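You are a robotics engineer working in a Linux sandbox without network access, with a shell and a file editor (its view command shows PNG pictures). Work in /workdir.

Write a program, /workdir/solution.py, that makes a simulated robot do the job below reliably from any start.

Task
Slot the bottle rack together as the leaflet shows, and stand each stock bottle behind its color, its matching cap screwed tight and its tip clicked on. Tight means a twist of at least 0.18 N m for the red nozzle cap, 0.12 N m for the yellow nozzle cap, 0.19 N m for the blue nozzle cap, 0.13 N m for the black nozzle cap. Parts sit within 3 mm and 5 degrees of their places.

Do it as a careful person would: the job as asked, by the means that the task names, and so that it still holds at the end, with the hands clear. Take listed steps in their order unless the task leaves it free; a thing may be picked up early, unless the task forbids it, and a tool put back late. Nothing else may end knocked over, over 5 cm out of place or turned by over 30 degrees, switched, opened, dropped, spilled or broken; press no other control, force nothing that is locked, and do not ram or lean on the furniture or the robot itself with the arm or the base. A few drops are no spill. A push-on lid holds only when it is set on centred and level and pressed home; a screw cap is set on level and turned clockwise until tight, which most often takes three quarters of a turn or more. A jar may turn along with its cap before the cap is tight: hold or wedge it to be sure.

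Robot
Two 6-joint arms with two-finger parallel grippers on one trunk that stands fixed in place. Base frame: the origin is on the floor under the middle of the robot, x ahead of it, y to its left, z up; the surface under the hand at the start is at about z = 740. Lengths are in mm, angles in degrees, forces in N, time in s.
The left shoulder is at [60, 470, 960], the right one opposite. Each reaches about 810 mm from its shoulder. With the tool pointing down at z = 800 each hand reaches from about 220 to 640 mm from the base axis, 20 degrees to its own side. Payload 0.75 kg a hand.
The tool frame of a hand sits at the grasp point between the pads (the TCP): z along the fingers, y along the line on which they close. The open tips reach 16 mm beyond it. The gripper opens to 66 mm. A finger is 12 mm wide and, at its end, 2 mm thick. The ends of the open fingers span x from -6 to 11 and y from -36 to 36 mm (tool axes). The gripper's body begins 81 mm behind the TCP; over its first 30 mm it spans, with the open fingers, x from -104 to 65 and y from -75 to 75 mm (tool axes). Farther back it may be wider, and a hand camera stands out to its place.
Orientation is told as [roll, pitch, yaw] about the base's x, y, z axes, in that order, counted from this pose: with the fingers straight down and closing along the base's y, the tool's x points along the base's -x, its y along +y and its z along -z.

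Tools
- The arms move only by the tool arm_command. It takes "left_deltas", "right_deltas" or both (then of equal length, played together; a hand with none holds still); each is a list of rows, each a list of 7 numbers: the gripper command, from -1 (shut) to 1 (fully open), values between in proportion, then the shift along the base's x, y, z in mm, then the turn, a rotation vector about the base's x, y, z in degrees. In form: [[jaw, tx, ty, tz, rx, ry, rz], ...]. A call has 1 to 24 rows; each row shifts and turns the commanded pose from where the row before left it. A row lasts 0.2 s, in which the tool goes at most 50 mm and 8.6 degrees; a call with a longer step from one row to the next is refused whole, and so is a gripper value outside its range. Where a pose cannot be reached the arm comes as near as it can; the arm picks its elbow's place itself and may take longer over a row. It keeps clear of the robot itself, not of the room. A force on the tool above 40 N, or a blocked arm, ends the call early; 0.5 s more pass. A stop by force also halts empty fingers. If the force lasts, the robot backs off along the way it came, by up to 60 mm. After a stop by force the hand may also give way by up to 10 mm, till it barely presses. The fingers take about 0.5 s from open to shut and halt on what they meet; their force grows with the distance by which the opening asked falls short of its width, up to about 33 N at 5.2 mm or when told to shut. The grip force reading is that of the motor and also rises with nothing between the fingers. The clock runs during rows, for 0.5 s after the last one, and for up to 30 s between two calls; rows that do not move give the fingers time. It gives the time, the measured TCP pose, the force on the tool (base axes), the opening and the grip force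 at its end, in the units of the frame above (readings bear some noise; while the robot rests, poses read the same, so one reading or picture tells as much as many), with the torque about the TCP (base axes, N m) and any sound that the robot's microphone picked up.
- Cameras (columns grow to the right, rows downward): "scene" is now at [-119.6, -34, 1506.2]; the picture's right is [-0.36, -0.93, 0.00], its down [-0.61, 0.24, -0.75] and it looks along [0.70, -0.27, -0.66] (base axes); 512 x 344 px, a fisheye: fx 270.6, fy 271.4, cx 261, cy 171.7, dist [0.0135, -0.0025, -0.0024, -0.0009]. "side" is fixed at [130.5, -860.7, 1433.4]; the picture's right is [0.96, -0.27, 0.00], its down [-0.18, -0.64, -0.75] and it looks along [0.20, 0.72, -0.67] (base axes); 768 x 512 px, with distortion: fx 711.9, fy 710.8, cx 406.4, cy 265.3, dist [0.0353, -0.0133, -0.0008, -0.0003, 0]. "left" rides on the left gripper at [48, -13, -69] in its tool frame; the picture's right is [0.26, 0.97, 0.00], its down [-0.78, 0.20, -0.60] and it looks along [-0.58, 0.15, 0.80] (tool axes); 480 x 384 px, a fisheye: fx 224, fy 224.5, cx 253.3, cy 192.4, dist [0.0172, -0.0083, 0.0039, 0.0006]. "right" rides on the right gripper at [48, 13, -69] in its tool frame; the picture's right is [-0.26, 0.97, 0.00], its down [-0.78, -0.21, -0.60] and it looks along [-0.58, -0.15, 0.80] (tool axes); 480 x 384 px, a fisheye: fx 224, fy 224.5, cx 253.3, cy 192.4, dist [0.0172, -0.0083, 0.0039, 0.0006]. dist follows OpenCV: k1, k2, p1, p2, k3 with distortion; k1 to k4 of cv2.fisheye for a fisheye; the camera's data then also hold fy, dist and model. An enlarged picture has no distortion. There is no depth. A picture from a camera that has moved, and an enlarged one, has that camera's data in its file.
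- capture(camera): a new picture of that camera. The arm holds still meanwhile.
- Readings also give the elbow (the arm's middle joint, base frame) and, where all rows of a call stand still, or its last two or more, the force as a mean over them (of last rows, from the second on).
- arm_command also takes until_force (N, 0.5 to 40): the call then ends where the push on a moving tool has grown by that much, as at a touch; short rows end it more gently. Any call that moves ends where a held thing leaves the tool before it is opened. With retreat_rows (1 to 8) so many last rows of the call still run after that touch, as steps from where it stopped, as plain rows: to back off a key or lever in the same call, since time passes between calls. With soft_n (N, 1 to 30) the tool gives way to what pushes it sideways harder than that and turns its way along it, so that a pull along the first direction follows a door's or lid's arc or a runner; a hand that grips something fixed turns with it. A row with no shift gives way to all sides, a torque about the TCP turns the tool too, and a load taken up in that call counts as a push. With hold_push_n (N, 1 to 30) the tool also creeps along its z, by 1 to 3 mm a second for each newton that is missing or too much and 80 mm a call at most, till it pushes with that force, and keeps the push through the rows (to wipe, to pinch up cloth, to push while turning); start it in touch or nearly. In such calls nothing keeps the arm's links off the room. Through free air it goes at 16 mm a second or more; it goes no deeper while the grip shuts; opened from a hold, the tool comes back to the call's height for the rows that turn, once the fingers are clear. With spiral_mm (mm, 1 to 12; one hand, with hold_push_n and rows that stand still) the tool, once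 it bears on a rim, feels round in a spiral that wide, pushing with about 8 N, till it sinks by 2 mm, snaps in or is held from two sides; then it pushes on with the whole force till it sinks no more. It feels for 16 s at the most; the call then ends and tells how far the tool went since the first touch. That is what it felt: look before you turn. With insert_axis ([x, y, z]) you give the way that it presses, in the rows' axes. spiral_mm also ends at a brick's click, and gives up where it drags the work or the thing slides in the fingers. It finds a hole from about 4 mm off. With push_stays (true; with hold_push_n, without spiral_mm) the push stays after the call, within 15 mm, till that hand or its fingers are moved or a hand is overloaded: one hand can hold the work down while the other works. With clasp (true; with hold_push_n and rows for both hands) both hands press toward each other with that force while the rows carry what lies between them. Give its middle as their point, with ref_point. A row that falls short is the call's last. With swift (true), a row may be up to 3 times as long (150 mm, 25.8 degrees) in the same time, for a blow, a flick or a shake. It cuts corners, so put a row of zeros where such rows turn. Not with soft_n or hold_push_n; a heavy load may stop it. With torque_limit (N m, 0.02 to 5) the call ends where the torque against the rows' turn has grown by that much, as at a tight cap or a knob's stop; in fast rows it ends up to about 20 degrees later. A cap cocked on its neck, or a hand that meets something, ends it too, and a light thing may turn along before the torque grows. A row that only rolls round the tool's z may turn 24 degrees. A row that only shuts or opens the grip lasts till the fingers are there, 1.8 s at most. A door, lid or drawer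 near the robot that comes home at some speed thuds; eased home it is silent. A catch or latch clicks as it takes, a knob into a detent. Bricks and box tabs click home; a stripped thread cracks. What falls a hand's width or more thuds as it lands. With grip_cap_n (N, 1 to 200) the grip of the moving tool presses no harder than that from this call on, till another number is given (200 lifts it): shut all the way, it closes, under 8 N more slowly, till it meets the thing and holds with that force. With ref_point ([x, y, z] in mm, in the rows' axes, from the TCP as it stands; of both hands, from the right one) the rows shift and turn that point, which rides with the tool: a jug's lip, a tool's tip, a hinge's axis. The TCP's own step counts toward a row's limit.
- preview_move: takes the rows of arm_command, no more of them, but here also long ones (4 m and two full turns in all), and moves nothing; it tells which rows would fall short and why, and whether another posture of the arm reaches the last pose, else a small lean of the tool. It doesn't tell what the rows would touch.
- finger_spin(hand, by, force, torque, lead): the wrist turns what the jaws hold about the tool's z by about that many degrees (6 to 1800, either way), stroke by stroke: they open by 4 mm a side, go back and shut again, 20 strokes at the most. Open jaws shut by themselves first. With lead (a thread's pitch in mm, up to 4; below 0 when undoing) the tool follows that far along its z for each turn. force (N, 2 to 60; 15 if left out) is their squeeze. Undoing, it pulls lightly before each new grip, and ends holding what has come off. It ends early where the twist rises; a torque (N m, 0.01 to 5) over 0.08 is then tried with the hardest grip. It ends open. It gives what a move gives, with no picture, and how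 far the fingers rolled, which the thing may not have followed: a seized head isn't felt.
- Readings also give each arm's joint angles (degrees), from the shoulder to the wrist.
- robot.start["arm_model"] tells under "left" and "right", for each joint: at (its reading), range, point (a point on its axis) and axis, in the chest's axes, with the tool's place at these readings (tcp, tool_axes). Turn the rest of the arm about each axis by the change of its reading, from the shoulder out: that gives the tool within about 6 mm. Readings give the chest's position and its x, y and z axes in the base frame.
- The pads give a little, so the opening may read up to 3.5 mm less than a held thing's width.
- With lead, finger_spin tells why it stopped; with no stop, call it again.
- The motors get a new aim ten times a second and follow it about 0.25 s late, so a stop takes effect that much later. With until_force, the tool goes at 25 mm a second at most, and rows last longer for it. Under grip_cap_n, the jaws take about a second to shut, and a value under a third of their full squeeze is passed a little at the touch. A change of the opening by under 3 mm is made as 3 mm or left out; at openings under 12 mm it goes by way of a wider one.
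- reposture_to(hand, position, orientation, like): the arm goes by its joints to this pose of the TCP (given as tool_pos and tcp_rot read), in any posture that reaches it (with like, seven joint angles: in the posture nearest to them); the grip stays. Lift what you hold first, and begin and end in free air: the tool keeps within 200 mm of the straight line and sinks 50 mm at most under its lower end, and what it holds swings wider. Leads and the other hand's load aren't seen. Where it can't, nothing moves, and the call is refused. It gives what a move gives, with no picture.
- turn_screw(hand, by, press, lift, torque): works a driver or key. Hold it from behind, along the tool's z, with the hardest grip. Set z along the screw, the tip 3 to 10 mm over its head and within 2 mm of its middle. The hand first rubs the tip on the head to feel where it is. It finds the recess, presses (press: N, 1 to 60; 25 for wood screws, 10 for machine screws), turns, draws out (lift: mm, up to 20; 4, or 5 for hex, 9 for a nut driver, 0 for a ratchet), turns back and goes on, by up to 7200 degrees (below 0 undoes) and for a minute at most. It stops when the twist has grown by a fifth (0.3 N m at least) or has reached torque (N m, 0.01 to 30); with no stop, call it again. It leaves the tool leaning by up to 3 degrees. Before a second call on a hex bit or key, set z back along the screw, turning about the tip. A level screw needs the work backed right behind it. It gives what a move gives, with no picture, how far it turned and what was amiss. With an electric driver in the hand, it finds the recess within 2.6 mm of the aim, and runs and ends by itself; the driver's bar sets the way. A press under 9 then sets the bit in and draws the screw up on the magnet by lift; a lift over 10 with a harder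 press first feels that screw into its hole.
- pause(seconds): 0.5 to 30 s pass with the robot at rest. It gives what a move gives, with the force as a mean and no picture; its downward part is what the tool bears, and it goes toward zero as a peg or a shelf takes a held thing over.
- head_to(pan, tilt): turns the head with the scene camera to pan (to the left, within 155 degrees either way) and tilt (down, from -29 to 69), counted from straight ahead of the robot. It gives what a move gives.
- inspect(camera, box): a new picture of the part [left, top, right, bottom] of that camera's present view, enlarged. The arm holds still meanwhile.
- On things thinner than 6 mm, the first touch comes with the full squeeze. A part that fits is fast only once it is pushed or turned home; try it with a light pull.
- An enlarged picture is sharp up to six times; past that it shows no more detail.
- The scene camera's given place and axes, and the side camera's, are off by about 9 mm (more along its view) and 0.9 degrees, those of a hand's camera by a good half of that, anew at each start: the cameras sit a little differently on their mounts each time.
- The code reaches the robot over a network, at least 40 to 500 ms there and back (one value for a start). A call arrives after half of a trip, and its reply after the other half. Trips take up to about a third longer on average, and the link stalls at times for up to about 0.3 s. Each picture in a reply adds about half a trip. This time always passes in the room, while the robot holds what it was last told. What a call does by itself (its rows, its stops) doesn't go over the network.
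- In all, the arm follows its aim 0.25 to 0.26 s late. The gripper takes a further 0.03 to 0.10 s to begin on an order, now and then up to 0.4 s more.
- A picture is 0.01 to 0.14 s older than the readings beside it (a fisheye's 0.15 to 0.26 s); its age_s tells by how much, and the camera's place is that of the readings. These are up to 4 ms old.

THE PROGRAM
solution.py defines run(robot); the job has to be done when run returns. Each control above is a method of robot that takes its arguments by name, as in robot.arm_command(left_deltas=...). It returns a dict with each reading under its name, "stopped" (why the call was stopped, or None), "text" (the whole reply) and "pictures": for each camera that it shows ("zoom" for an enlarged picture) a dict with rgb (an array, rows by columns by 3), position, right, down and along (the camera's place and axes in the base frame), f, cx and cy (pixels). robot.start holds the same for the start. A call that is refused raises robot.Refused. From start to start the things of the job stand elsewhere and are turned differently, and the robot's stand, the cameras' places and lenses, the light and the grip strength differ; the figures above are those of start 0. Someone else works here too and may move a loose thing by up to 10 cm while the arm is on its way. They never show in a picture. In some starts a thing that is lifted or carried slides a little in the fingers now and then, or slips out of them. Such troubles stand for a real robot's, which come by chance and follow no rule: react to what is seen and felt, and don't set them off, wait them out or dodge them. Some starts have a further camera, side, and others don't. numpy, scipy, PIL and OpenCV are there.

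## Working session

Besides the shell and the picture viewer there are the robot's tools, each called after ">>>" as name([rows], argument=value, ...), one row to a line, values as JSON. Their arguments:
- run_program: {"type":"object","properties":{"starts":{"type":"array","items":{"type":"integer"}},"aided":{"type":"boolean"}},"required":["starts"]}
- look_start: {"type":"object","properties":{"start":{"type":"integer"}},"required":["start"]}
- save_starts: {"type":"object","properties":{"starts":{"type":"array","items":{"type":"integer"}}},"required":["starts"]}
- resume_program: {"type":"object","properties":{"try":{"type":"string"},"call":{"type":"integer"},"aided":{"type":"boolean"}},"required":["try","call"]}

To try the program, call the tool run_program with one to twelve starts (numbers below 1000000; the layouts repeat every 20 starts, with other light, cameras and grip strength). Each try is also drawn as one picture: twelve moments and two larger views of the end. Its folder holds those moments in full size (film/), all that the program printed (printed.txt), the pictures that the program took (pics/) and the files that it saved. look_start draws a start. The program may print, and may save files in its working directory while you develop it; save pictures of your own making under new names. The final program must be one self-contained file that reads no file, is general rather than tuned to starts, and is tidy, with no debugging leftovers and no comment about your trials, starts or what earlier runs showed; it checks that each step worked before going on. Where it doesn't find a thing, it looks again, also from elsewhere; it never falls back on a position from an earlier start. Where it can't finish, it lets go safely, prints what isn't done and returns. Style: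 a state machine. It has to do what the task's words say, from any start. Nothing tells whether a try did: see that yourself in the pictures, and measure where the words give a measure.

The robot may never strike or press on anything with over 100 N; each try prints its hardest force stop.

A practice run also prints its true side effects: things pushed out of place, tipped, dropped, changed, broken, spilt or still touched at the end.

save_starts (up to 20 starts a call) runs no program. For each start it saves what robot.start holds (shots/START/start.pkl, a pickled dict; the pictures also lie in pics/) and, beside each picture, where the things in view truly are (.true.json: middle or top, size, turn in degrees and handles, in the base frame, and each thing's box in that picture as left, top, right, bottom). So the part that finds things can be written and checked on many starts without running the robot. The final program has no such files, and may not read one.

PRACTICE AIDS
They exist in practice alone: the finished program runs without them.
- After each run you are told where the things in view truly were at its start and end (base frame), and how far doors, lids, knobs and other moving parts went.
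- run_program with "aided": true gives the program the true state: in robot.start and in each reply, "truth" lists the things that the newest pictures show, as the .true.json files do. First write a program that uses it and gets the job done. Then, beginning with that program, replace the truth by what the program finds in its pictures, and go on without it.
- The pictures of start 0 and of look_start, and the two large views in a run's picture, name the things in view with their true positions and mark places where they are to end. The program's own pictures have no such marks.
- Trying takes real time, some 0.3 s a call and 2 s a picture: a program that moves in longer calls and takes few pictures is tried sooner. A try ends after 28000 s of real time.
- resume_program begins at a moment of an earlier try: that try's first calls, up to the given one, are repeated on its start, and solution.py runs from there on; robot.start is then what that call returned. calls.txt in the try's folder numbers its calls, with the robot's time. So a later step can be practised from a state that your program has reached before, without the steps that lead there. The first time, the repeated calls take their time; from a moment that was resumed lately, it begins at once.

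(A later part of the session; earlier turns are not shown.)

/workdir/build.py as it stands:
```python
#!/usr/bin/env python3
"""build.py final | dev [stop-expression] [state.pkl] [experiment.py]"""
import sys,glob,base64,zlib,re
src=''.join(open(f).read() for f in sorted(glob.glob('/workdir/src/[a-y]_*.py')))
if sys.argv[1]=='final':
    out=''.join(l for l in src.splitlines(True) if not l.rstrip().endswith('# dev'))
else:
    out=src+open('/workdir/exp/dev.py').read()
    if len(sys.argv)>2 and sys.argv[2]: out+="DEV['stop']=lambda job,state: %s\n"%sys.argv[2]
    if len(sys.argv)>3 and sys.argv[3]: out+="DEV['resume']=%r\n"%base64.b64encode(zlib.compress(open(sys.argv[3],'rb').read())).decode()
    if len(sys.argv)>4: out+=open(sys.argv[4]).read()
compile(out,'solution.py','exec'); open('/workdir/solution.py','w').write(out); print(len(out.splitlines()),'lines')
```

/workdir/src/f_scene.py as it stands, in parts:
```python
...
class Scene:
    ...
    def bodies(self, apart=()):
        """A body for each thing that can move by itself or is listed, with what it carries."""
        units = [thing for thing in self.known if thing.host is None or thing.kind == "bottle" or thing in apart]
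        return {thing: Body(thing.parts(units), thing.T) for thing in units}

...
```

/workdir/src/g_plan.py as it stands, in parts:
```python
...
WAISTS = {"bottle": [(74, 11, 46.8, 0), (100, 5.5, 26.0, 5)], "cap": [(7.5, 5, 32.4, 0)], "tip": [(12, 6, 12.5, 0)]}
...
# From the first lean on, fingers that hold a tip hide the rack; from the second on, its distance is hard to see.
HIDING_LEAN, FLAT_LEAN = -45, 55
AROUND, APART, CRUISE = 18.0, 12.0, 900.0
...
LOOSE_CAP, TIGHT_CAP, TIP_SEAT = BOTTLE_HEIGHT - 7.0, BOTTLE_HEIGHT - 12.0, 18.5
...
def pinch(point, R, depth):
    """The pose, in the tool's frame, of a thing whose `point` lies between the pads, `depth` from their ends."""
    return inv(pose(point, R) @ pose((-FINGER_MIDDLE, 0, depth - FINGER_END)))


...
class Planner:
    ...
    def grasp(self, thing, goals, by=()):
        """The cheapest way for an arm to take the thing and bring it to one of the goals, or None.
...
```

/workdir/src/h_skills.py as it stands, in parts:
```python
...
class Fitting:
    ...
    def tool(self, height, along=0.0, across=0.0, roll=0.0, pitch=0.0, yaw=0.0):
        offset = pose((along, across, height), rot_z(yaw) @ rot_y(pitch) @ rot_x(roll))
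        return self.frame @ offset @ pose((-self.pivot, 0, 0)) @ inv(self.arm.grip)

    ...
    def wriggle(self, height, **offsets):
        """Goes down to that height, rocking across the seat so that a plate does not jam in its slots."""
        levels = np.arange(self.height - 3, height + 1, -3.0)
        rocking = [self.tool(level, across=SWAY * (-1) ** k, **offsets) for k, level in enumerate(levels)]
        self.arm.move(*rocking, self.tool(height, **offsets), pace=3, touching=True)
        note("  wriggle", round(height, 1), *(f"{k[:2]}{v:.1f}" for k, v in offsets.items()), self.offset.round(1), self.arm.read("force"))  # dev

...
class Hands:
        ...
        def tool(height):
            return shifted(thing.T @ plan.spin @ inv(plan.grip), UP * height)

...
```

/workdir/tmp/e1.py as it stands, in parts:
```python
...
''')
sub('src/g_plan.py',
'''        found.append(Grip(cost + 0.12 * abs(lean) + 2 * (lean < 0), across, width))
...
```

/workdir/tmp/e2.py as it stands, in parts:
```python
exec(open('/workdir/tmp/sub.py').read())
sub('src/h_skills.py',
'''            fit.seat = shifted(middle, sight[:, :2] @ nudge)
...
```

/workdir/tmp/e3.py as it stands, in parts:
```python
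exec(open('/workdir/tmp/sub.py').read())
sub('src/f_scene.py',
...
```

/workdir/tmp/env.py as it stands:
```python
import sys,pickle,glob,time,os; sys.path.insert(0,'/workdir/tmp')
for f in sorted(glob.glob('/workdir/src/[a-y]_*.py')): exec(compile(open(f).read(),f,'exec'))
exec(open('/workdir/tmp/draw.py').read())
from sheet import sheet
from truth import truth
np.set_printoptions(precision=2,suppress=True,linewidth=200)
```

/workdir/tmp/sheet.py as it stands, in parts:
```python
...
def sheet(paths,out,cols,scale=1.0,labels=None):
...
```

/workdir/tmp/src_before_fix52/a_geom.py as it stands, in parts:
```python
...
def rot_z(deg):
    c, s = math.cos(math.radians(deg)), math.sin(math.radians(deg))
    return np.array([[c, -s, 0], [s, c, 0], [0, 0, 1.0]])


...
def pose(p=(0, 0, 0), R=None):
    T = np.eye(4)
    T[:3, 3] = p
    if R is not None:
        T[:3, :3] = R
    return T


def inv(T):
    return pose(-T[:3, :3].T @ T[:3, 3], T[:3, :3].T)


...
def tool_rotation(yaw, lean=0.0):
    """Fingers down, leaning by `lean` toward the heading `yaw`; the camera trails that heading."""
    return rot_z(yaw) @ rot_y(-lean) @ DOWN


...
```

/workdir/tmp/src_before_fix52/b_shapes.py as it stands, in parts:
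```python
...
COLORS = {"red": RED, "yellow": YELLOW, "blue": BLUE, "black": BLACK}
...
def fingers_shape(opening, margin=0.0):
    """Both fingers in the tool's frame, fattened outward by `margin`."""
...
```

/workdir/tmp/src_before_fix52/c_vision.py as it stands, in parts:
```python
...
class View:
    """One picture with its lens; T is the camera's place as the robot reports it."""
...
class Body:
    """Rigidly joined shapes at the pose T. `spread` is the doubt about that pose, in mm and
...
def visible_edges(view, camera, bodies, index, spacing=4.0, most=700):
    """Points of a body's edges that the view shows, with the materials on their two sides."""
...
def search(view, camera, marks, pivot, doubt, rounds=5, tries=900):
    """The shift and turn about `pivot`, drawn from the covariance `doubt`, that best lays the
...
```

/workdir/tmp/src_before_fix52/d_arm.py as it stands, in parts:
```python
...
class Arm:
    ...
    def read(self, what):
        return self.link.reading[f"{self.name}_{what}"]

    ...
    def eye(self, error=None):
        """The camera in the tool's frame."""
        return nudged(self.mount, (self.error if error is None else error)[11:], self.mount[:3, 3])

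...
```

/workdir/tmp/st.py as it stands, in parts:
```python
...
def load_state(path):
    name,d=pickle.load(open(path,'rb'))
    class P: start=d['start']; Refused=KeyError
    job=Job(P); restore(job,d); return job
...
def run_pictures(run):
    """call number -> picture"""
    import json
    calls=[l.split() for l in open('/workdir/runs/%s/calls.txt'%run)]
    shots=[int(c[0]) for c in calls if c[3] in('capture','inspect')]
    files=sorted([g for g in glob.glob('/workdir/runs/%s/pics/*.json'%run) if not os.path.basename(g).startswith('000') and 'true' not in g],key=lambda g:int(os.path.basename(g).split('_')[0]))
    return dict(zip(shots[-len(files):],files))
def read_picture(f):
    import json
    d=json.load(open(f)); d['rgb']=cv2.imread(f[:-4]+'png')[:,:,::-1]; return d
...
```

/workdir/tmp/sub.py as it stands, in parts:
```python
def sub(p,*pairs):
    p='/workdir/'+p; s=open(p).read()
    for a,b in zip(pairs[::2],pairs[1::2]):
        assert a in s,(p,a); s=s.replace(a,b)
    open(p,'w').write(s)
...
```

```bash
cd /workdir; cat > tmp/v4.py <<'E'
exec(open('/workdir/tmp/st.py').read())
run=sys.argv[1]; P=run_pictures(run); ks=[]
for c in map(int,sys.argv[2:]):
    ks+=[k for k in P if k<c][-3:]+[k for k in P if k>c][:1]
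sheet([P[k][:-4]+'png' for k in ks],'/workdir/tmp/o.png',4,0.75,ks); print(ks)
E
python tmp/v4.py 053_start352 41 316 912
```

```text
[34, 36, 38, 43, 289, 297, 314, 317, 900, 902, 910, 913]
```

View /workdir/tmp/o.png

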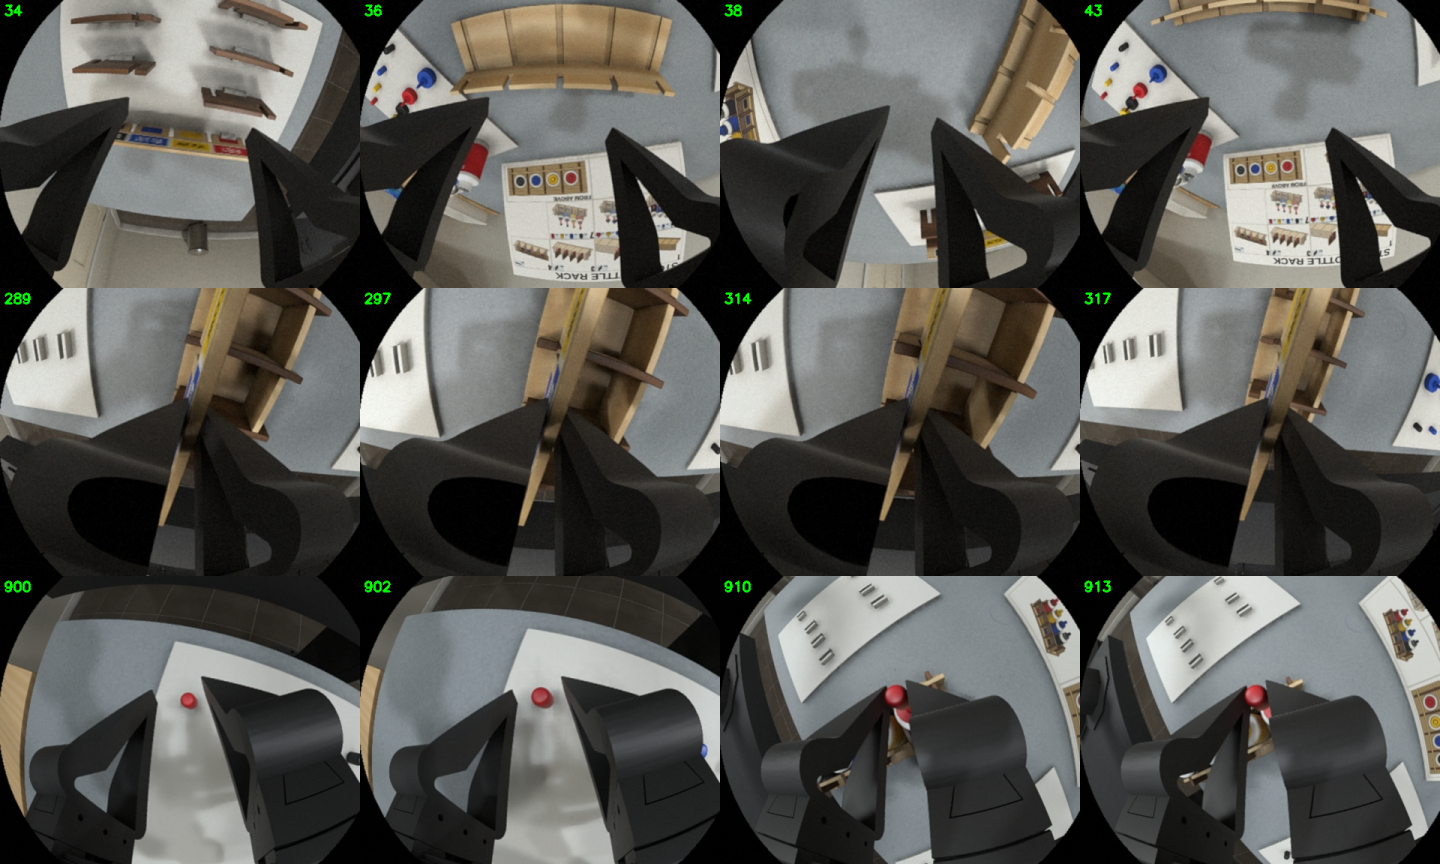

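```bash
cd /workdir; export OMP_NUM_THREADS=1 OPENBLAS_NUM_THREADS=1; cat > tmp/h1.py <<'E'
exec(open('/workdir/tmp/st.py').read())
def note(*a): pass
import re
run='052_start340'
log=open(f'/workdir/runs/{run}/log.txt').read()
call=int(re.search(r'\[(\d+) \d+\] STATE TAKE click',log).group(1))
job=load_state(f'/workdir/runs/{run}/state_{call:04d}.pkl'); sc=job.scene; P=run_pictures(run)
for arm in job.hands.arms:
  view=View(read_picture([f for f in P.values() if arm.name in f][-1]),arm.cast)
  for kind,thing,host,seat,mouth in (('tip',sc.tips['red'],sc.caps['red'],TIP_SEAT,15),):
    for lean in (0,-15,-20,-25,-32,-35,-40):
        h,d,w,_=WAISTS[kind][0]; grip=pinch((0,0,h),tool_rotation(0,lean),d); out=[]
        for up in (25,7):
            r=[]
            for spin in range(0,360,45):
                T=host.T@pose((0,0,seat+mouth+up),rot_z(spin)); tool=T@inv(grip); cam=tool@arm.eye()
                chain=host.lineage; units=sc.bodies(chain); bodies=[units.pop(t) for t in chain]+[Body(thing.shape,T),Body(fingers_shape(11.5,1.0),tool)]+list(units.values())
                r.append([len(visible_edges(view,cam,bodies,i)['local']) for i in range(3)])
            out.append((np.min(r,0).tolist(),np.median(r,0).astype(int).tolist()))
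        print(arm.name,lean,out)
E
python tmp/h1.py; grep -h "^\[.*plan .* tip 0" runs/05[0-2]*/log.txt | awk '{print $7,$NF}' | sort | uniq -c | tr '\n' ';'
```

```text
left 0 [([201, 34, 52], [272, 36, 54]), ([184, 38, 47], [259, 43, 49])]
left -15 [([148, 24, 20], [227, 25, 21]), ([146, 25, 21], [219, 27, 22])]
left -20 [([117, 23, 17], [214, 24, 17]), ([115, 27, 18], [211, 28, 19])]
left -25 [([92, 21, 13], [204, 21, 14]), ([99, 24, 17], [197, 25, 18])]
left -32 [([57, 14, 4], [168, 15, 6]), ([61, 19, 8], [167, 20, 10])]
left -35 [([47, 6, 4], [143, 6, 5]), ([50, 13, 6], [145, 14, 6])]
left -40 [([20, 5, 5], [77, 6, 5]), ([33, 5, 4], [94, 5, 4])]
right 0 [([196, 33, 58], [286, 37, 59]), ([185, 39, 52], [264, 42, 53])]
right -15 [([146, 22, 29], [276, 22, 30]), ([132, 22, 30], [247, 24, 31])]
right -20 [([133, 27, 20], [227, 27, 20]), ([120, 29, 20], [218, 31, 21])]
right -25 [([95, 23, 17], [207, 23, 17]), ([106, 26, 17], [203, 27, 18])]
right -32 [([72, 17, 7], [178, 18, 7]), ([71, 20, 14], [182, 22, 15])]
right -35 [([55, 11, 1], [160, 12, 2]), ([52, 18, 8], [160, 19, 8])]
right -40 [([31, 2, 2], [116, 2, 2]), ([34, 6, 2], [123, 7, 3])]
      3 left 0;     10 left 15;      8 left 25;      1 left 35;      2 left 50;      6 left 70;      3 left 90;      4 right 0;      8 right 15;     10 right 25;     22 right 32;     38 right 40;      1 right 45;     19 right 50;      2 right 55;      2 right 60;      2 right 70;      4 right 90;
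```

```bash
cd /workdir; sed -n 40,420p solution.py
```

```text
    return Rotation.from_matrix(R).as_rotvec(degrees=True)


def rot_z(deg):
    c, s = math.cos(math.radians(deg)), math.sin(math.radians(deg))
    return np.array([[c, -s, 0], [s, c, 0], [0, 0, 1.0]])


def rot_y(deg):
    c, s = math.cos(math.radians(deg)), math.sin(math.radians(deg))
    return np.array([[c, 0, s], [0, 1.0, 0], [-s, 0, c]])


def rot_x(deg):
    c, s = math.cos(math.radians(deg)), math.sin(math.radians(deg))
    return np.array([[1.0, 0, 0], [0, c, -s], [0, s, c]])


def pose(p=(0, 0, 0), R=None):
    T = np.eye(4)
    T[:3, 3] = p
    if R is not None:
        T[:3, :3] = R
    return T


def inv(T):
    return pose(-T[:3, :3].T @ T[:3, 3], T[:3, :3].T)


def apply(T, points):
    return np.asarray(points, float) @ T[:3, :3].T + T[:3, 3]


def shifted(T, d):
    return pose(T[:3, 3] + d, T[:3, :3])


def wrap(deg):
    return (deg + 180.0) % 360.0 - 180.0


def heading(v):
    return math.degrees(math.atan2(v[1], v[0]))


def angle_between(a, b):
    return math.degrees(math.acos(np.clip(unit(a) @ unit(b), -1, 1)))


def tool_rotation(yaw, lean=0.0):
    """Fingers down, leaning by `lean` toward the heading `yaw`; the camera trails that heading."""
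    return rot_z(yaw) @ rot_y(-lean) @ DOWN


class Chain:
    """Kinematics of one arm: waist, shoulder, elbow and a spherical wrist."""

    def __init__(self, model, chest):
        point, axis = np.array(model["point"]), np.array(model["axis"])
        self.shoulder = point[1] + chest
        self.side = math.copysign(1.0, axis[0][2])
        upper = point[3] - point[1]
        self.upper = np.linalg.norm(upper)
        self.fore = np.linalg.norm(point[5] - point[3])
        self.hand = np.linalg.norm(np.array(model["tcp"]) - point[5])
        ahead = rot_z(self.side * model["at"][0])[:, 0]
        self.crook = math.degrees(math.atan2(upper @ ahead, upper[2])) - model["at"][1]

    def frames(self, q):
        """Elbow, wrist and tool pose at the joint angles q."""
        waist = rot_z(self.side * q[0])
        elbow = self.shoulder + waist @ rot_y(q[1] + self.crook)[:, 2] * self.upper
        fore = waist @ rot_y(q[1] + q[2])
        wrist = elbow + fore[:, 2] * self.fore
        R = fore @ rot_z(self.side * q[3]) @ rot_y(q[4]) @ rot_z(self.side * q[5])
        return elbow, wrist, pose(wrist + R[:, 2] * self.hand, R)

    def forward(self, q):
        return self.frames(q)[2]

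    def solve(self, T, near=None):
        """Joint angles for the tool pose T, or None: elbow up, wrist bent as at `near` or else forward."""
        d = T[:3, 3] - T[:3, 2] * self.hand - self.shoulder
        r, span = math.hypot(d[0], d[1]), np.linalg.norm(d)
        bend = (span ** 2 - self.upper ** 2 - self.fore ** 2) / (2 * self.upper * self.fore)
        if abs(bend) >= 1:
            return None
        bend = math.acos(bend)
        lift = math.atan2(r, d[2]) - math.atan2(self.fore * math.sin(bend), self.upper + self.fore * math.cos(bend))
        q = np.zeros(6)
        q[0] = self.side * heading(d)
        q[1] = math.degrees(lift) - self.crook
        q[2] = math.degrees(bend) + self.crook
        W = (rot_z(self.side * q[0]) @ rot_y(q[1] + q[2])).T @ T[:3, :3]
        q[3] = self.side * math.degrees(math.atan2(W[1, 2], W[0, 2]))
        q[4] = math.degrees(math.acos(np.clip(W[2, 2], -1, 1)))
        q[5] = self.side * math.degrees(math.atan2(W[2, 1], -W[2, 0]))
        if near is not None:
            if near[4] < 0:
                q[3:] = wrap(q[3] + 180), -q[4], q[5] + 180
            q[5] = near[5] + wrap(q[5] - near[5])
        return q

    def jacobian(self, q):
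        """Tool shift (mm) and turn (degrees) for one degree of each joint."""
        T = self.forward(q)
        J = np.zeros((6, 6))
        for j in range(6):
            U = self.forward(q + 0.01 * np.eye(6)[j])
            J[:, j] = np.r_[U[:3, 3] - T[:3, 3], rotvec(U[:3, :3] @ T[:3, :3].T)] / 0.01
        return J


def read_pose(reply, hand):
    roll, pitch, yaw = reply[hand + "_tcp_rot"]
    return pose(reply[hand + "_tool_pos"], rot_z(yaw) @ rot_y(pitch) @ rot_x(roll) @ DOWN)


def read_joints(reply, hand):
    return np.array(reply[hand + "_joint angles"], float)[[0, 1, 3, 4, 5, 6]]


def pose_angles(T):
    return Rotation.from_matrix(T[:3, :3] @ DOWN).as_euler("xyz", degrees=True)


# ---------------------------------------------------------------- solid models

PINE, WALNUT, RED, YELLOW, BLUE, BLACK, WHITE, TABLE, OPEN, SHEEN, MOTLEY = range(11)
COLORS = {"red": RED, "yellow": YELLOW, "blue": BLUE, "black": BLACK}


class Faceted:
    """A union of convex pieces, with the straight edges that a camera can follow. `blocks` are boxes
    that enclose it; `labels` are (left, right, bottom, top, material) on its face toward -y."""

    def __init__(self, material, pieces, edges, blocks=(), labels=(), step=2.0):
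        self.material, self.blocks, self.labels = material, np.array(blocks, float), labels
        width = max(len(piece) for piece in pieces)
        self.planes = np.array([list(piece) + [piece[0]] * (width - len(piece)) for piece in pieces], np.float32)
        points, tangents = [], []
        for a, b in edges:
            a, b = vec(*a), vec(*b)
            n = max(1, int(np.linalg.norm(b - a) / step))
            points += [a + (b - a) * (i + 0.5) / n for i in range(n)]
            tangents += [(b - a) / n] * n
        self.points, self.tangents = np.array(points), np.array(tangents)
        corners = np.array(edges, float).reshape(-1, 3)
        self.middle = (corners.min(0) + corners.max(0)) / 2
        self.radius = np.linalg.norm(corners - self.middle, axis=1).max() + 2

    def outline(self, eye):
        return self.points, self.tangents

    def cast(self, eye, rays):
        """Distance to the first hit, and its material and normal."""
        normals = self.planes[..., :3]
        slope = (rays.astype(np.float32) @ normals.reshape(-1, 3).T).reshape(len(rays), *normals.shape[:2])
        slope[np.abs(slope) < 1e-7] = 1e-7
        t = (self.planes[..., 3] - normals @ eye).astype(np.float32) / slope
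        entries = np.where(slope < 0, t, -np.inf)
        enter = entries.max(2)
        leave = np.where(slope > 0, t, np.inf).min(2)
        enter = np.where((enter < leave) & (enter > 0), enter, np.inf)
        rows, piece = np.arange(len(rays)), enter.argmin(1)
        depth, normal = enter[rows, piece], normals[piece, entries[rows, piece].argmax(1)]
        material = np.full(len(rays), self.material)
        x, _, z = (eye + rays * np.minimum(depth, 1e4)[:, None]).T
        for left, right, bottom, top, paint in self.labels:
            material[(normal[:, 1] < -0.9) & (left < x) & (x < right) & (bottom < z) & (z < top)] = paint
        if self.labels:
            material[(normal[:, 1] < -0.9) & (rays[:, 1] < 0.3)] = SHEEN
        return depth, material, normal

    def gap(self, points):
        """How far the points lie outside."""
        return box_gap(np.maximum(self.blocks[:, :1] - points, points - self.blocks[:, 1:]))


def box_gap(excess):
    return (np.linalg.norm(np.maximum(excess, 0), axis=-1) + np.minimum(excess.max(-1), 0)).min(0)


def box_planes(low, high):
    return [(*(-np.eye(3)[k]), -low[k]) for k in range(3)] + [(*np.eye(3)[k], high[k]) for k in range(3)]


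def notched_plate(half, y, z, top=(), bottom=(), bevel=0.25):
    """Pieces and edges of a plate along x; each notch is (middle, width, depth)."""
    notches = sorted([(*n, True) for n in top] + [(*n, False) for n in bottom])
    pieces, start = [], -half
    for middle, width, depth, on_top in notches:
        pieces.append(box_planes((start, y[0], z[0]), (middle - width / 2, y[1], z[1])))
        low, high = (z[0], z[1] - depth) if on_top else (z[0] + depth, z[1])
        pieces.append(box_planes((middle - width / 2 - 1, y[0], low), (middle + width / 2 + 1, y[1], high)))
        start = middle + width / 2
    pieces.append(box_planes((start, y[0], z[0]), (half, y[1], z[1])))
    end, z0, z1 = half - bevel, z[0] + bevel, z[1] - bevel
    ring = [(-end, z0)]
    for middle, width, depth in sorted(bottom):
        w = width / 2 + bevel
        ring += [(middle - w, z0), (middle - w, z0 + depth), (middle + w, z0 + depth), (middle + w, z0)]
    ring += [(end, z0), (end, z1)]
    for middle, width, depth in sorted(top, reverse=True):
        w = width / 2 + bevel
        ring += [(middle + w, z1), (middle + w, z1 - depth), (middle - w, z1 - depth), (middle - w, z1)]
    ring.append((-end, z1))
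    faces = (y[0] + bevel, y[1] - bevel)
    edges = [((a[0], face, a[1]), (b[0], face, b[1])) for a, b in zip(ring, ring[1:] + ring[:1]) for face in faces]
    edges += [((x, faces[0], h), (x, faces[1], h)) for x, h in ring]
    return pieces, edges


class Turned:
    """A body of revolution about z. Each profile row is radius, height, the material up to
    the next row, and whether the circle there shows as an edge. `drums` (radius, top) enclose it."""

    def __init__(self, material, profile, drums, step=1.0):
        self.material, self.drums, self.step = material, np.array(drums, float), step
        table = np.array(profile, float)
        self.r0, self.z0, self.r1, self.z1 = table[:-1, 0], table[:-1, 1], table[1:, 0], table[1:, 1]
        self.materials = table[:-1, 2].astype(int)
        self.middle = vec(0, 0, (table[:, 1].min() + table[:, 1].max()) / 2)
        self.radius = np.hypot(table[:, 0], table[:, 1] - self.middle[2]).max() + 2
        points, tangents, faces, drawn = [], [], [], []
        for k, (r, z, _, shows) in enumerate(profile[1:-1], 1):
            a = np.arange(0, 2 * math.pi, step / r)
            outward = np.c_[np.cos(a), np.sin(a), np.zeros(len(a))]
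            points.append(r * outward + z * UP)
            tangents.append(np.cross(UP, outward) * step)
            faces.append([(self.z1[j] - self.z0[j]) * outward - (self.r1[j] - self.r0[j]) * UP for j in (k - 1, k)])
            drawn += [bool(shows)] * len(a)
        self.points, self.tangents = np.vstack(points), np.vstack(tangents)
        self.faces, self.drawn = np.hstack(faces), np.array(drawn)

    def outline(self, eye):
        use = self.drawn | ((self.faces * (eye - self.points)).sum(-1).prod(0) < 0)
        points, tangents = [self.points[use]], [self.tangents[use]]
        bearing, distance = math.atan2(eye[1], eye[0]), math.hypot(eye[0], eye[1]) + 1e-9
        for r0, z0, r1, z1 in zip(self.r0, self.z0, self.r1, self.z1):
            if z1 - z0 < 0.5:
                continue
            grazing = (r0 + (r1 - r0) * (eye[2] - z0) / (z1 - z0)) / distance
            if abs(grazing) < 1:
                n = max(1, int(math.hypot(r1 - r0, z1 - z0) / self.step))
                for a in (bearing - math.acos(grazing), bearing + math.acos(grazing)):
                    low, high = (vec(r * math.cos(a), r * math.sin(a), z) for r, z in ((r0, z0), (r1, z1)))
                    points.append(low + np.outer((np.arange(n) + 0.5) / n, high - low))
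                    tangents.append(np.tile((high - low) / n, (n, 1)))
        return np.vstack(points), np.vstack(tangents)

    def cast(self, eye, rays):
        dr, dz = self.r1 - self.r0, self.z1 - self.z0
        dz = np.where(np.abs(dz) < 0.01, 0.01, dz)
        k = dr / dz
        base, rate = self.r0 + k * (eye[2] - self.z0), rays[:, 2:] * k
        a = (rays[:, :2] ** 2).sum(1)[:, None] - rate ** 2
        b = (rays[:, :2] @ eye[:2])[:, None] - rate * base
        square = b * b - a * (eye[:2] @ eye[:2] - base ** 2)
        root = np.sqrt(np.maximum(square, 0))
        t = np.stack([-b - root, -b + root]) / np.where(np.abs(a) < 1e-12, 1e-12, a)
        share = (eye[2] + t * rays[:, 2:] - self.z0) / dz
        t = np.where((square > 0) & (share >= 0) & (share <= 1) & (t > 0), t, np.inf).min(0)
        part = t.argmin(1)
        t = t[np.arange(len(rays)), part]
        outward = eye[:2] + rays[:, :2] * np.where(np.isfinite(t), t, 0)[:, None]
        outward /= np.linalg.norm(outward, axis=1, keepdims=True) + 1e-9
        normal = np.c_[outward * dz[part, None], -dr[part]] / np.hypot(dr, dz)[part, None]
        return t, self.materials[part], normal

    def gap(self, points):
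        height = np.maximum(points[:, 2] - self.drums[:, 1:], -points[:, 2])
        return box_gap(np.dstack([np.hypot(points[:, 0], points[:, 1]) - self.drums[:, :1], height]))


def hull_planes(points):
    return [(*row[:3], -row[3]) for row in np.unique(ConvexHull(points).equations.round(5), axis=0)]


@functools.lru_cache(maxsize=64)
def fingers_shape(opening, margin=0.0):
    """Both fingers in the tool's frame, fattened outward by `margin`."""
    pieces, edges = [], []
    for side in (-1, 1):
        def section(back):
            inner = opening / 2 - 0.2 + 0.09 * back
            outer = inner + 1.15 + 0.303 * back
            near, far = 8.93 + 0.216 * back, -1.0 - 0.343 * back
            ring = (near, inner), (far, inner), (far, outer), (near, outer)
            return [(x, side * y, FINGER_END - back) for x, y in ring]

        end = section(0)
        knuckle = [(x, side * (opening / 2 + y), z) for y in (4.5, 27)
                   for x, z in ((18, -27), (30, -41), (33.5, -48), (30, -56), (24, -80), (-24, -80), (-24, -45))]
        for corners in (end + section(66), knuckle):
            pieces.append([(*p[:3], p[3] + (margin if p[1] * side > -0.9 else 0)) for p in hull_planes(corners)])
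        edges += [(end[0], end[1]), (end[3], section(30)[3]), (end[1], section(52)[1])]
    shape = Faceted(BLACK, pieces, edges, step=1.0)
    shape.middle, shape.radius = vec(0, 0, -30), 200.0
    return shape


@functools.lru_cache(maxsize=64)
def hand_beads(opening):
    """Balls (x, y, z, radius) that fill the fingers, the gripper's body and the camera, in the tool's frame."""
    beads = []
    for back in (1, 6, 11, 17, 24, 32, 41, 51, 62):
        r = 0.6 + 0.15 * back
        across = np.linspace(-1 - 0.343 * back + r, 8.9 + 0.216 * back - r, 3)
        beads += [(x, side * (opening / 2 + 0.09 * back + r), FINGER_END - back, r) for x in across for side in (-1, 1)]
    knuckles = ((8, -34), (22, -48), (0, -52), (-14, -54), (16, -68), (-14, -70))
    beads += [(x, side * (opening / 2 + 16), z, 12) for x, z in knuckles for side in (-1, 1)]
    beads += [(x, y, -88, 13) for x in (-14, 14) for y in np.linspace(-64, 64, 8)]
    beads += [(x, y, z, 16) for x, z in ((-52, -122), (-74, -118), (-95, -114)) for y in (-10, 10)]
    beads += [(x, 0, z, 14) for x, z in ((-35, -97), (-60, -97), (-90, -95))]
    beads += [(54, y, -77, 13) for y in (-15, 0, 15)]
    return np.array(beads + [(0, 0, z, 40) for z in (-120, -160, -200)], float)


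FINGER_END, FINGER_MIDDLE = 16.0, 4.0
PITCH, SLOT, HALF_SPAN = 57.0, 6.8, 28.5
FLOOR_TOP, GROOVE_FLOOR, RACK_TOP = 12.0, 9.0, 62.0
STATIONS = [PITCH * k for k in range(-2, 3)]
CELLS = {name: PITCH * (k - 1.5) for k, name in enumerate(COLORS)}
DIVIDER_HEIGHT, RAIL_HEIGHT, BOTTLE_HEIGHT, CAP_HEIGHT, TIP_HEIGHT = 53.0, 50.0, 106.0, 33.5, 18.7


def rack_base_shape():
    grooves, slots = ([(x, SLOT, depth) for x in STATIONS] for depth in (FLOOR_TOP - GROOVE_FLOOR, 25.7))
    floor = notched_plate(132, (-48, 48), (0, FLOOR_TOP), top=grooves)
    wall = notched_plate(132, (HALF_SPAN - 3, HALF_SPAN + 3), (FLOOR_TOP, RACK_TOP), top=slots)
    blocks = [((-132, -48, 0), (132, 48, FLOOR_TOP)), ((-132, HALF_SPAN - 3, 0), (132, HALF_SPAN + 3, RACK_TOP))]
    return Faceted(PINE, floor[0] + wall[0], floor[1] + wall[1], blocks)


def divider_shape():
    pieces, edges = notched_plate(44, (-3, 3), (0, DIVIDER_HEIGHT), [(-HALF_SPAN, SLOT, 28)], [(HALF_SPAN, SLOT, 28.3)])
    return Faceted(WALNUT, pieces, edges, [((-44, -3, 0), (44, 3, DIVIDER_HEIGHT))], step=1.0)


def rail_shape():
    pieces, edges = notched_plate(132, (-3, 3), (0, RAIL_HEIGHT), bottom=[(x, SLOT, 24.5) for x in STATIONS])
    labels = [(-114, 114, 26.5, 47.5, WHITE)]
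    for name, x in CELLS.items():
        labels += [(x - 25.5, x + 25.5, 28.5, 45.3, COLORS[name]), (x - 14.8, x + 14.8, 6, 20, COLORS[name])]
    for left, right, bottom, top, _ in labels[1:]:
        ring = [(left, -3, bottom), (right, -3, bottom), (right, -3, top), (left, -3, top)]
        edges += zip(ring, ring[1:] + ring[:1])
    return Faceted(PINE, pieces, edges, [((-132, -3, 0), (132, 3, RAIL_HEIGHT))], labels, step=1.5)


def bottle_shape(c):
    profile = [(0, 0, WHITE, 0), (21.5, 0, WHITE, 0), (23.4, 2, WHITE, 0), (23.4, 14, c, 1), (23.4, 79, WHITE, 1),
               (23.4, 84, WHITE, 0), (21.8, 87.5, WHITE, 0), (13, 93, WHITE, 0), (13, BOTTLE_HEIGHT, WHITE, 0),
               (11.8, BOTTLE_HEIGHT, MOTLEY, 1), (11.8, 92, MOTLEY, 0), (0, 92, MOTLEY, 0)]
    return Turned(c, profile, [(23.4, 85), (20.5, 89), (13, BOTTLE_HEIGHT)])


def cap_shape(c):
    profile = [(0, 0, c, 0), (16.2, 0, c, 1), (16.2, 13, c, 1), (7.2, 13, c, 0), (4.6, 18.5, c, 0), (3, 18.5, c, 0),
               (3, 27, c, 0), (1.7, CAP_HEIGHT, c, 1), (0, CAP_HEIGHT, c, 0)]
    return Turned(c, profile, [(16.3, 13), (7, 18.5), (3, CAP_HEIGHT)], step=0.6)


def tip_shape(c):
    profile = [(0, 0, c, 0), (6.25, 0, c, 1), (6.25, 15, c, 0), (5.6, 17, c, 0), (4.2, TIP_HEIGHT - 0.2, c, 1),
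               (0, TIP_HEIGHT, c, 0)]
    return Turned(c, profile, [(6.25, TIP_HEIGHT)], step=0.5)


BASE, DIVIDER, RAIL = rack_base_shape(), divider_shape(), rail_shape()
PEG_RADIUS, PEG_HEIGHT = 2.5, 7.0
BOTTLE = {name: bottle_shape(c) for name, c in COLORS.items()}
CAP = {name: cap_shape(c) for name, c in COLORS.items()}
TIP = {name: tip_shape(c) for name, c in COLORS.items()}


# ---------------------------------------------------------------- pictures

class View:
```

```bash
cd /workdir; export OMP_NUM_THREADS=1 OPENBLAS_NUM_THREADS=1; cat > tmp/e4.py <<'E'
exec(open('/workdir/tmp/sub.py').read())
sub('src/h_skills.py',
'''        """Goes down to that height, rocking across the seat so that a plate does not jam in its slots."""
        levels = np.arange(self.height - 3, height + 1, -3.0)
''','''        """Goes to that height, rocking across the seat so that a plate does not jam in its slots."""
        way = math.copysign(1, height - self.height)
        levels = np.arange(self.height + 3 * way, height - way, 3 * way)
''')
sub('src/g_plan.py','HIDING_LEAN, FLAT_LEAN = -45, 55','HIDING_LEAN, FLAT_LEAN = -30, 55')
E
python tmp/e4.py; cat > tmp/h2.py <<'E'
exec(open('/workdir/tmp/st.py').read())
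def note(*a): pass
import re
done=set()
for f in sorted(glob.glob('/workdir/runs/05[0-2]_*/log.txt'))[::-1]:
    n=int(f.split('start')[1][:3]); log=open(f).read(); m=re.search(r'\[(\d+) \d+\] STATE TAKE click',log)
    if n%20 in done or not m: continue
    done.add(n%20)
    job=load_state(f[:-7]+f'state_{int(m[1]):04d}.pkl'); pl=job.planner; sc=job.scene; out=[]
    for c in COLORS:
        tip=sc.tips[c]
        if not tip.known: continue
        goal=sc.caps[c].T@pose((0,0,TIP_SEAT)); r=[]
        for HIDING_LEAN in (-45,-30):
            p=pl.grasp(tip,[goal]); r.append(p and (round(p.cost),p.arm.name[0],-round(math.degrees(math.atan2(p.grip[0,2],-p.grip[2,2])))))
        if r[0]!=r[1]: out.append(f'{c} {r}')
    print(n%20,out,flush=True)
E
timeout 500 python tmp/h2.py; ./build.py dev "state.name=='CHOOSE' and job.scene.rail.fast" runs/052_start344/state_0269.pkl
```

```text
4 []
3 []
2 []
1 []
0 ["red [(11, 'r', -40), (11, 'r', 40)]"]
19 ["red [(12, 'r', -40), (12, 'r', 40)]"]
18 []
17 []
16 []
15 ["yellow [(12, 'r', -40), (12, 'r', 40)]"]
5 []
14 []
13 ["red [(11, 'r', -40), (12, 'r', 40)]"]
12 []
11 []
10 []
9 []
8 []
7 []
6 []
2955 lines
```

>>> resume_program(try="052_start344", call=269, aided=true)

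```text
start 344: the program ran to its end; ended at 447 s after 37 calls; force stops 0; side effects: none; picture: runs/054_start344/film.png
truly, at the start (base frame, mm): bottle rack base middle [518.0, 90.0, 771.0], turned 152.0 degrees; labeled front rail middle [578.0, 542.0, 773.0], turned 3.0 degrees; slotted divider middle [507.0, 467.0, 774.0], turned -87.0 degrees; slotted divider middle [511.0, 412.0, 774.0], turned -87.0 degrees; slotted divider middle [514.0, 357.0, 774.0], turned -87.0 degrees; slotted divider middle [658.0, 451.0, 774.0], turned -87.0 degrees; slotted divider middle [662.0, 396.0, 774.0], turned -87.0 degrees; red stock bottle middle [668.0, -185.0, 801.0], turned -90.0 degrees; yellow stock bottle middle [583.0, -185.0, 801.0], turned -90.0 degrees; blue stock bottle middle [668.0, -285.0, 801.0], turned -90.0 degrees; black stock bottle middle [584.0, -269.0, 801.0], turned -130.0 degrees; red nozzle cap middle [488.0, -205.0, 765.0], turned -90.0 degrees; red nozzle tip middle [408.0, -325.0, 757.0], turned -90.0 degrees; yellow nozzle cap middle [495.0, -313.0, 765.0], turned 100.0 degrees; yellow nozzle tip middle [408.0, -265.0, 757.0], turned -90.0 degrees; blue nozzle cap middle [488.0, -145.0, 765.0], turned -90.0 degrees
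truly, at the end (base frame, mm): bottle rack base middle [455.0, 116.0, 771.0], turned -128.0 degrees; labeled front rail middle [433.0, 133.0, 777.0], turned -128.0 degrees; slotted divider middle [420.0, 70.0, 775.0], turned -128.0 degrees; slotted divider middle [490.0, 160.0, 775.0], turned -128.0 degrees; slotted divider middle [525.0, 205.0, 775.0], turned -128.0 degrees; slotted divider middle [385.0, 25.0, 775.0], turned -128.0 degrees; slotted divider middle [455.0, 115.0, 775.0], turned -128.0 degrees; red stock bottle middle [668.0, -185.0, 801.0], turned -90.0 degrees; yellow stock bottle middle [583.0, -185.0, 801.0], turned -90.0 degrees; blue stock bottle middle [668.0, -285.0, 801.0], turned -90.0 degrees; black stock bottle middle [584.0, -269.0, 801.0], turned -130.0 degrees; red nozzle cap middle [488.0, -205.0, 765.0], turned -90.0 degrees; red nozzle tip middle [408.0, -325.0, 757.0], turned -90.0 degrees; yellow nozzle cap middle [495.0, -313.0, 765.0], turned 100.0 degrees; yellow nozzle tip middle [408.0, -265.0, 757.0], turned -90.0 degrees; blue nozzle cap middle [488.0, -145.0, 765.0], turned -90.0 degrees
```

```bash
cd /workdir && ls && ls tmp | head -50 && diff <(cat tmp/final_v2.py) <(./build.py final >/dev/null 2>&1; cat solution.py)
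```

```text
build.py
exp
pics
runs
shots
solution.py
src
start0
tmp
a.txt
a1.py
a2.py
a3.py
a4.py
a5.py
a6.py
a7.py
a8.py
a9.py
around.py
b.txt
b1.py
b2.py
b3.py
b4.py
bc.py
bs.py
c1.py
c2.py
capbias.py
cases.pkl
cmplog.py
crop.py
cw.py
draw.py
dv.py
e.py
e1.py
e2.py
e25.py
e26.py
e3.py
e4.py
ed.py
ends.pkl
ends.png
ends.py
ends2.py
ends3.py
env.py
final_v1.py
final_v2.py
fix1.py
h1.py
h2.py
h3.py
id.py
id2.py
insp.py
1656c1656
< HIDING_LEAN, FLAT_LEAN = -45, 55
---
> HIDING_LEAN, FLAT_LEAN = -30, 55
1995,1996c1995,1997
<         """Goes down to that height, rocking across the seat so that a plate does not jam in its slots."""
<         levels = np.arange(self.height - 3, height + 1, -3.0)
---
>         """Goes to that height, rocking across the seat so that a plate does not jam in its slots."""
>         way = math.copysign(1, height - self.height)
>         levels = np.arange(self.height + 3 * way, height - way, 3 * way)
```

```bash
cd /workdir && wc -l solution.py && awk 'length>120' solution.py | wc -l && grep -n -E "note\(|# dev|pickle|open\(|truth|start [0-9]|imwrite|\.save\(" solution.py; python -c "import ast;ast.parse(open('solution.py').read());print('ok')"; python -m pyflakes solution.py 2>&1 | head; cp solution.py tmp/final_v3.py; sed -n 1985,2075p solution.py; ls runs | tail -5
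```

```text
2820 solution.py
0
ok
python3.13: No module named pyflakes
        return deviation(inv(self.frame) @ self.arm.load @ pose((self.pivot, 0, 0)), np.eye(4))

    @property
    def height(self):
        return self.offset[2]

    def go(self, height, pace=5.0, touching=False, **offsets):
        self.arm.move(self.tool(height, **offsets), pace=pace, touching=touching)

    def wriggle(self, height, **offsets):
        """Goes to that height, rocking across the seat so that a plate does not jam in its slots."""
        way = math.copysign(1, height - self.height)
        levels = np.arange(self.height + 3 * way, height - way, 3 * way)
        rocking = [self.tool(level, across=SWAY * (-1) ** k, **offsets) for k, level in enumerate(levels)]
        self.arm.move(*rocking, self.tool(height, **offsets), pace=3, touching=True)

    def sway(self, high, low, **offsets):
        """Sinks slowly while going to and fro along the seat, so that a corner finds its gap before it binds."""
        levels = np.linspace(high, low + 1, 6)
        turns = [self.tool(level, along=4 * (-1) ** k, **offsets) for k, level in enumerate(levels)]
        self.arm.move(self.tool(high, along=-4, **offsets), *turns, self.tool(low, **offsets), pace=3, touching=True)

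    def work_down(self, goal, ways):
        """Goes down step by step, on to the next of the offsets whenever the thing binds. Tells if it got there."""
        for offsets in ways:
            before = math.inf
            while goal < self.height < before - 1.5:
                before = self.height
                self.go(max(before - 6, -PRESS), 2.5, True, along=self.offset[0] / 2, **offsets)
        return self.height <= goal

    def look(self):
        self.scene.confirm(self.arm, self.host)

    def hover(self, height, within=0.5, **offsets):
        """Lines the thing up at that height, by sight."""
        for _ in range(3):
            self.go(height + 2, **offsets)
            aim = self.tool(height, **offsets)
            self.look()
            if np.linalg.norm(deviation(self.tool(height, **offsets), aim)) < 3:
                break
        self.arm.settle(self.tool(height, **offsets), within, apply(self.arm.grip, (self.pivot, 0, 0)))

    def feel(self, level, steps):
        """Bears lightly on an edge at that level and goes through the offsets until the thing drops past it.
        Where it only dips, it is straightened and rocked further down."""
        self.go(level - PRESS, 2.5, True, **steps[0])
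        borne, past = self.height, level - 4.2
        for offsets in steps:
            if self.height >= past:
                self.go(min(self.height, level + 1) - PRESS, 1.0, True, **offsets)
            if past <= self.height < borne - 1.8:
                self.wriggle(self.height - 7.5, along=self.offset[0])
                borne = self.height
        return self.height < past


class Hands:
    """What the arms can do with the parts."""

    def __init__(self, link, scene):
        self.link, self.scene = link, scene
        self.left, self.right = self.arms = Arm(link, "left"), Arm(link, "right")
        self.planner = Planner(scene, *self.arms)

    @staticmethod
    def parking(arm):
        side = math.copysign(1, arm.chain.shoulder[1])
        return pose(arm.chain.shoulder + (140, 290 * side, 140), tool_rotation(40 * side))

    def park(self, arm):
        if np.linalg.norm(arm.tool()[:3, 3] - self.parking(arm)[:3, 3]) > 40:
            self.planner.travel(arm, self.parking(arm))

    def travel(self, arm, T):
        self.park(self.right if arm is self.left else self.left)
        self.planner.travel(arm, T)

    def nearest(self, point):
        """The arms with an empty hand, the handier for that point first."""
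        free = [arm for arm in self.arms if not arm.held]
        return sorted(free, key=lambda arm: math.dist(point, arm.chain.shoulder)
                      + 0.3 * math.dist(point, arm.tool()[:3, 3]))

    def point_camera(self, arm, T):
        arm.jaw = 1.0
        self.travel(arm, T)
        return arm

    def look_down_on(self, point, distance, spins):
053_start353
053_start354
053_start363
053_start364
054_start344
```

```bash
cd /workdir && ls runs | sed 's/.*_start//' | sort -n | uniq | tr '\n' ' '; echo; cat runs/054*/printed.txt | tail -40
```

```text
0 3 4 6 8 9 11 13 14 15 20 26 100 102 103 105 108 110 112 114 117 119 121 126 129 133 135 140 142 145 147 151 156 161 163 164 166 168 169 171 173 174 176 178 179 182 183 184 185 188 189 191 193 194 196 198 199 200 201 203 204 206 207 208 210 212 213 214 217 220 222 223 225 228 229 231 235 236 237 238 239 240 241 244 246 247 250 252 253 254 256 258 263 265 268 269 271 275 277 279 280 282 283 286 294 301 304 307 310 312 313 316 318 323 324 325 326 327 328 329 330 331 332 333 334 335 336 337 338 339 340 341 342 343 344 345 346 347 348 349 350 351 352 353 354 363 364 
```

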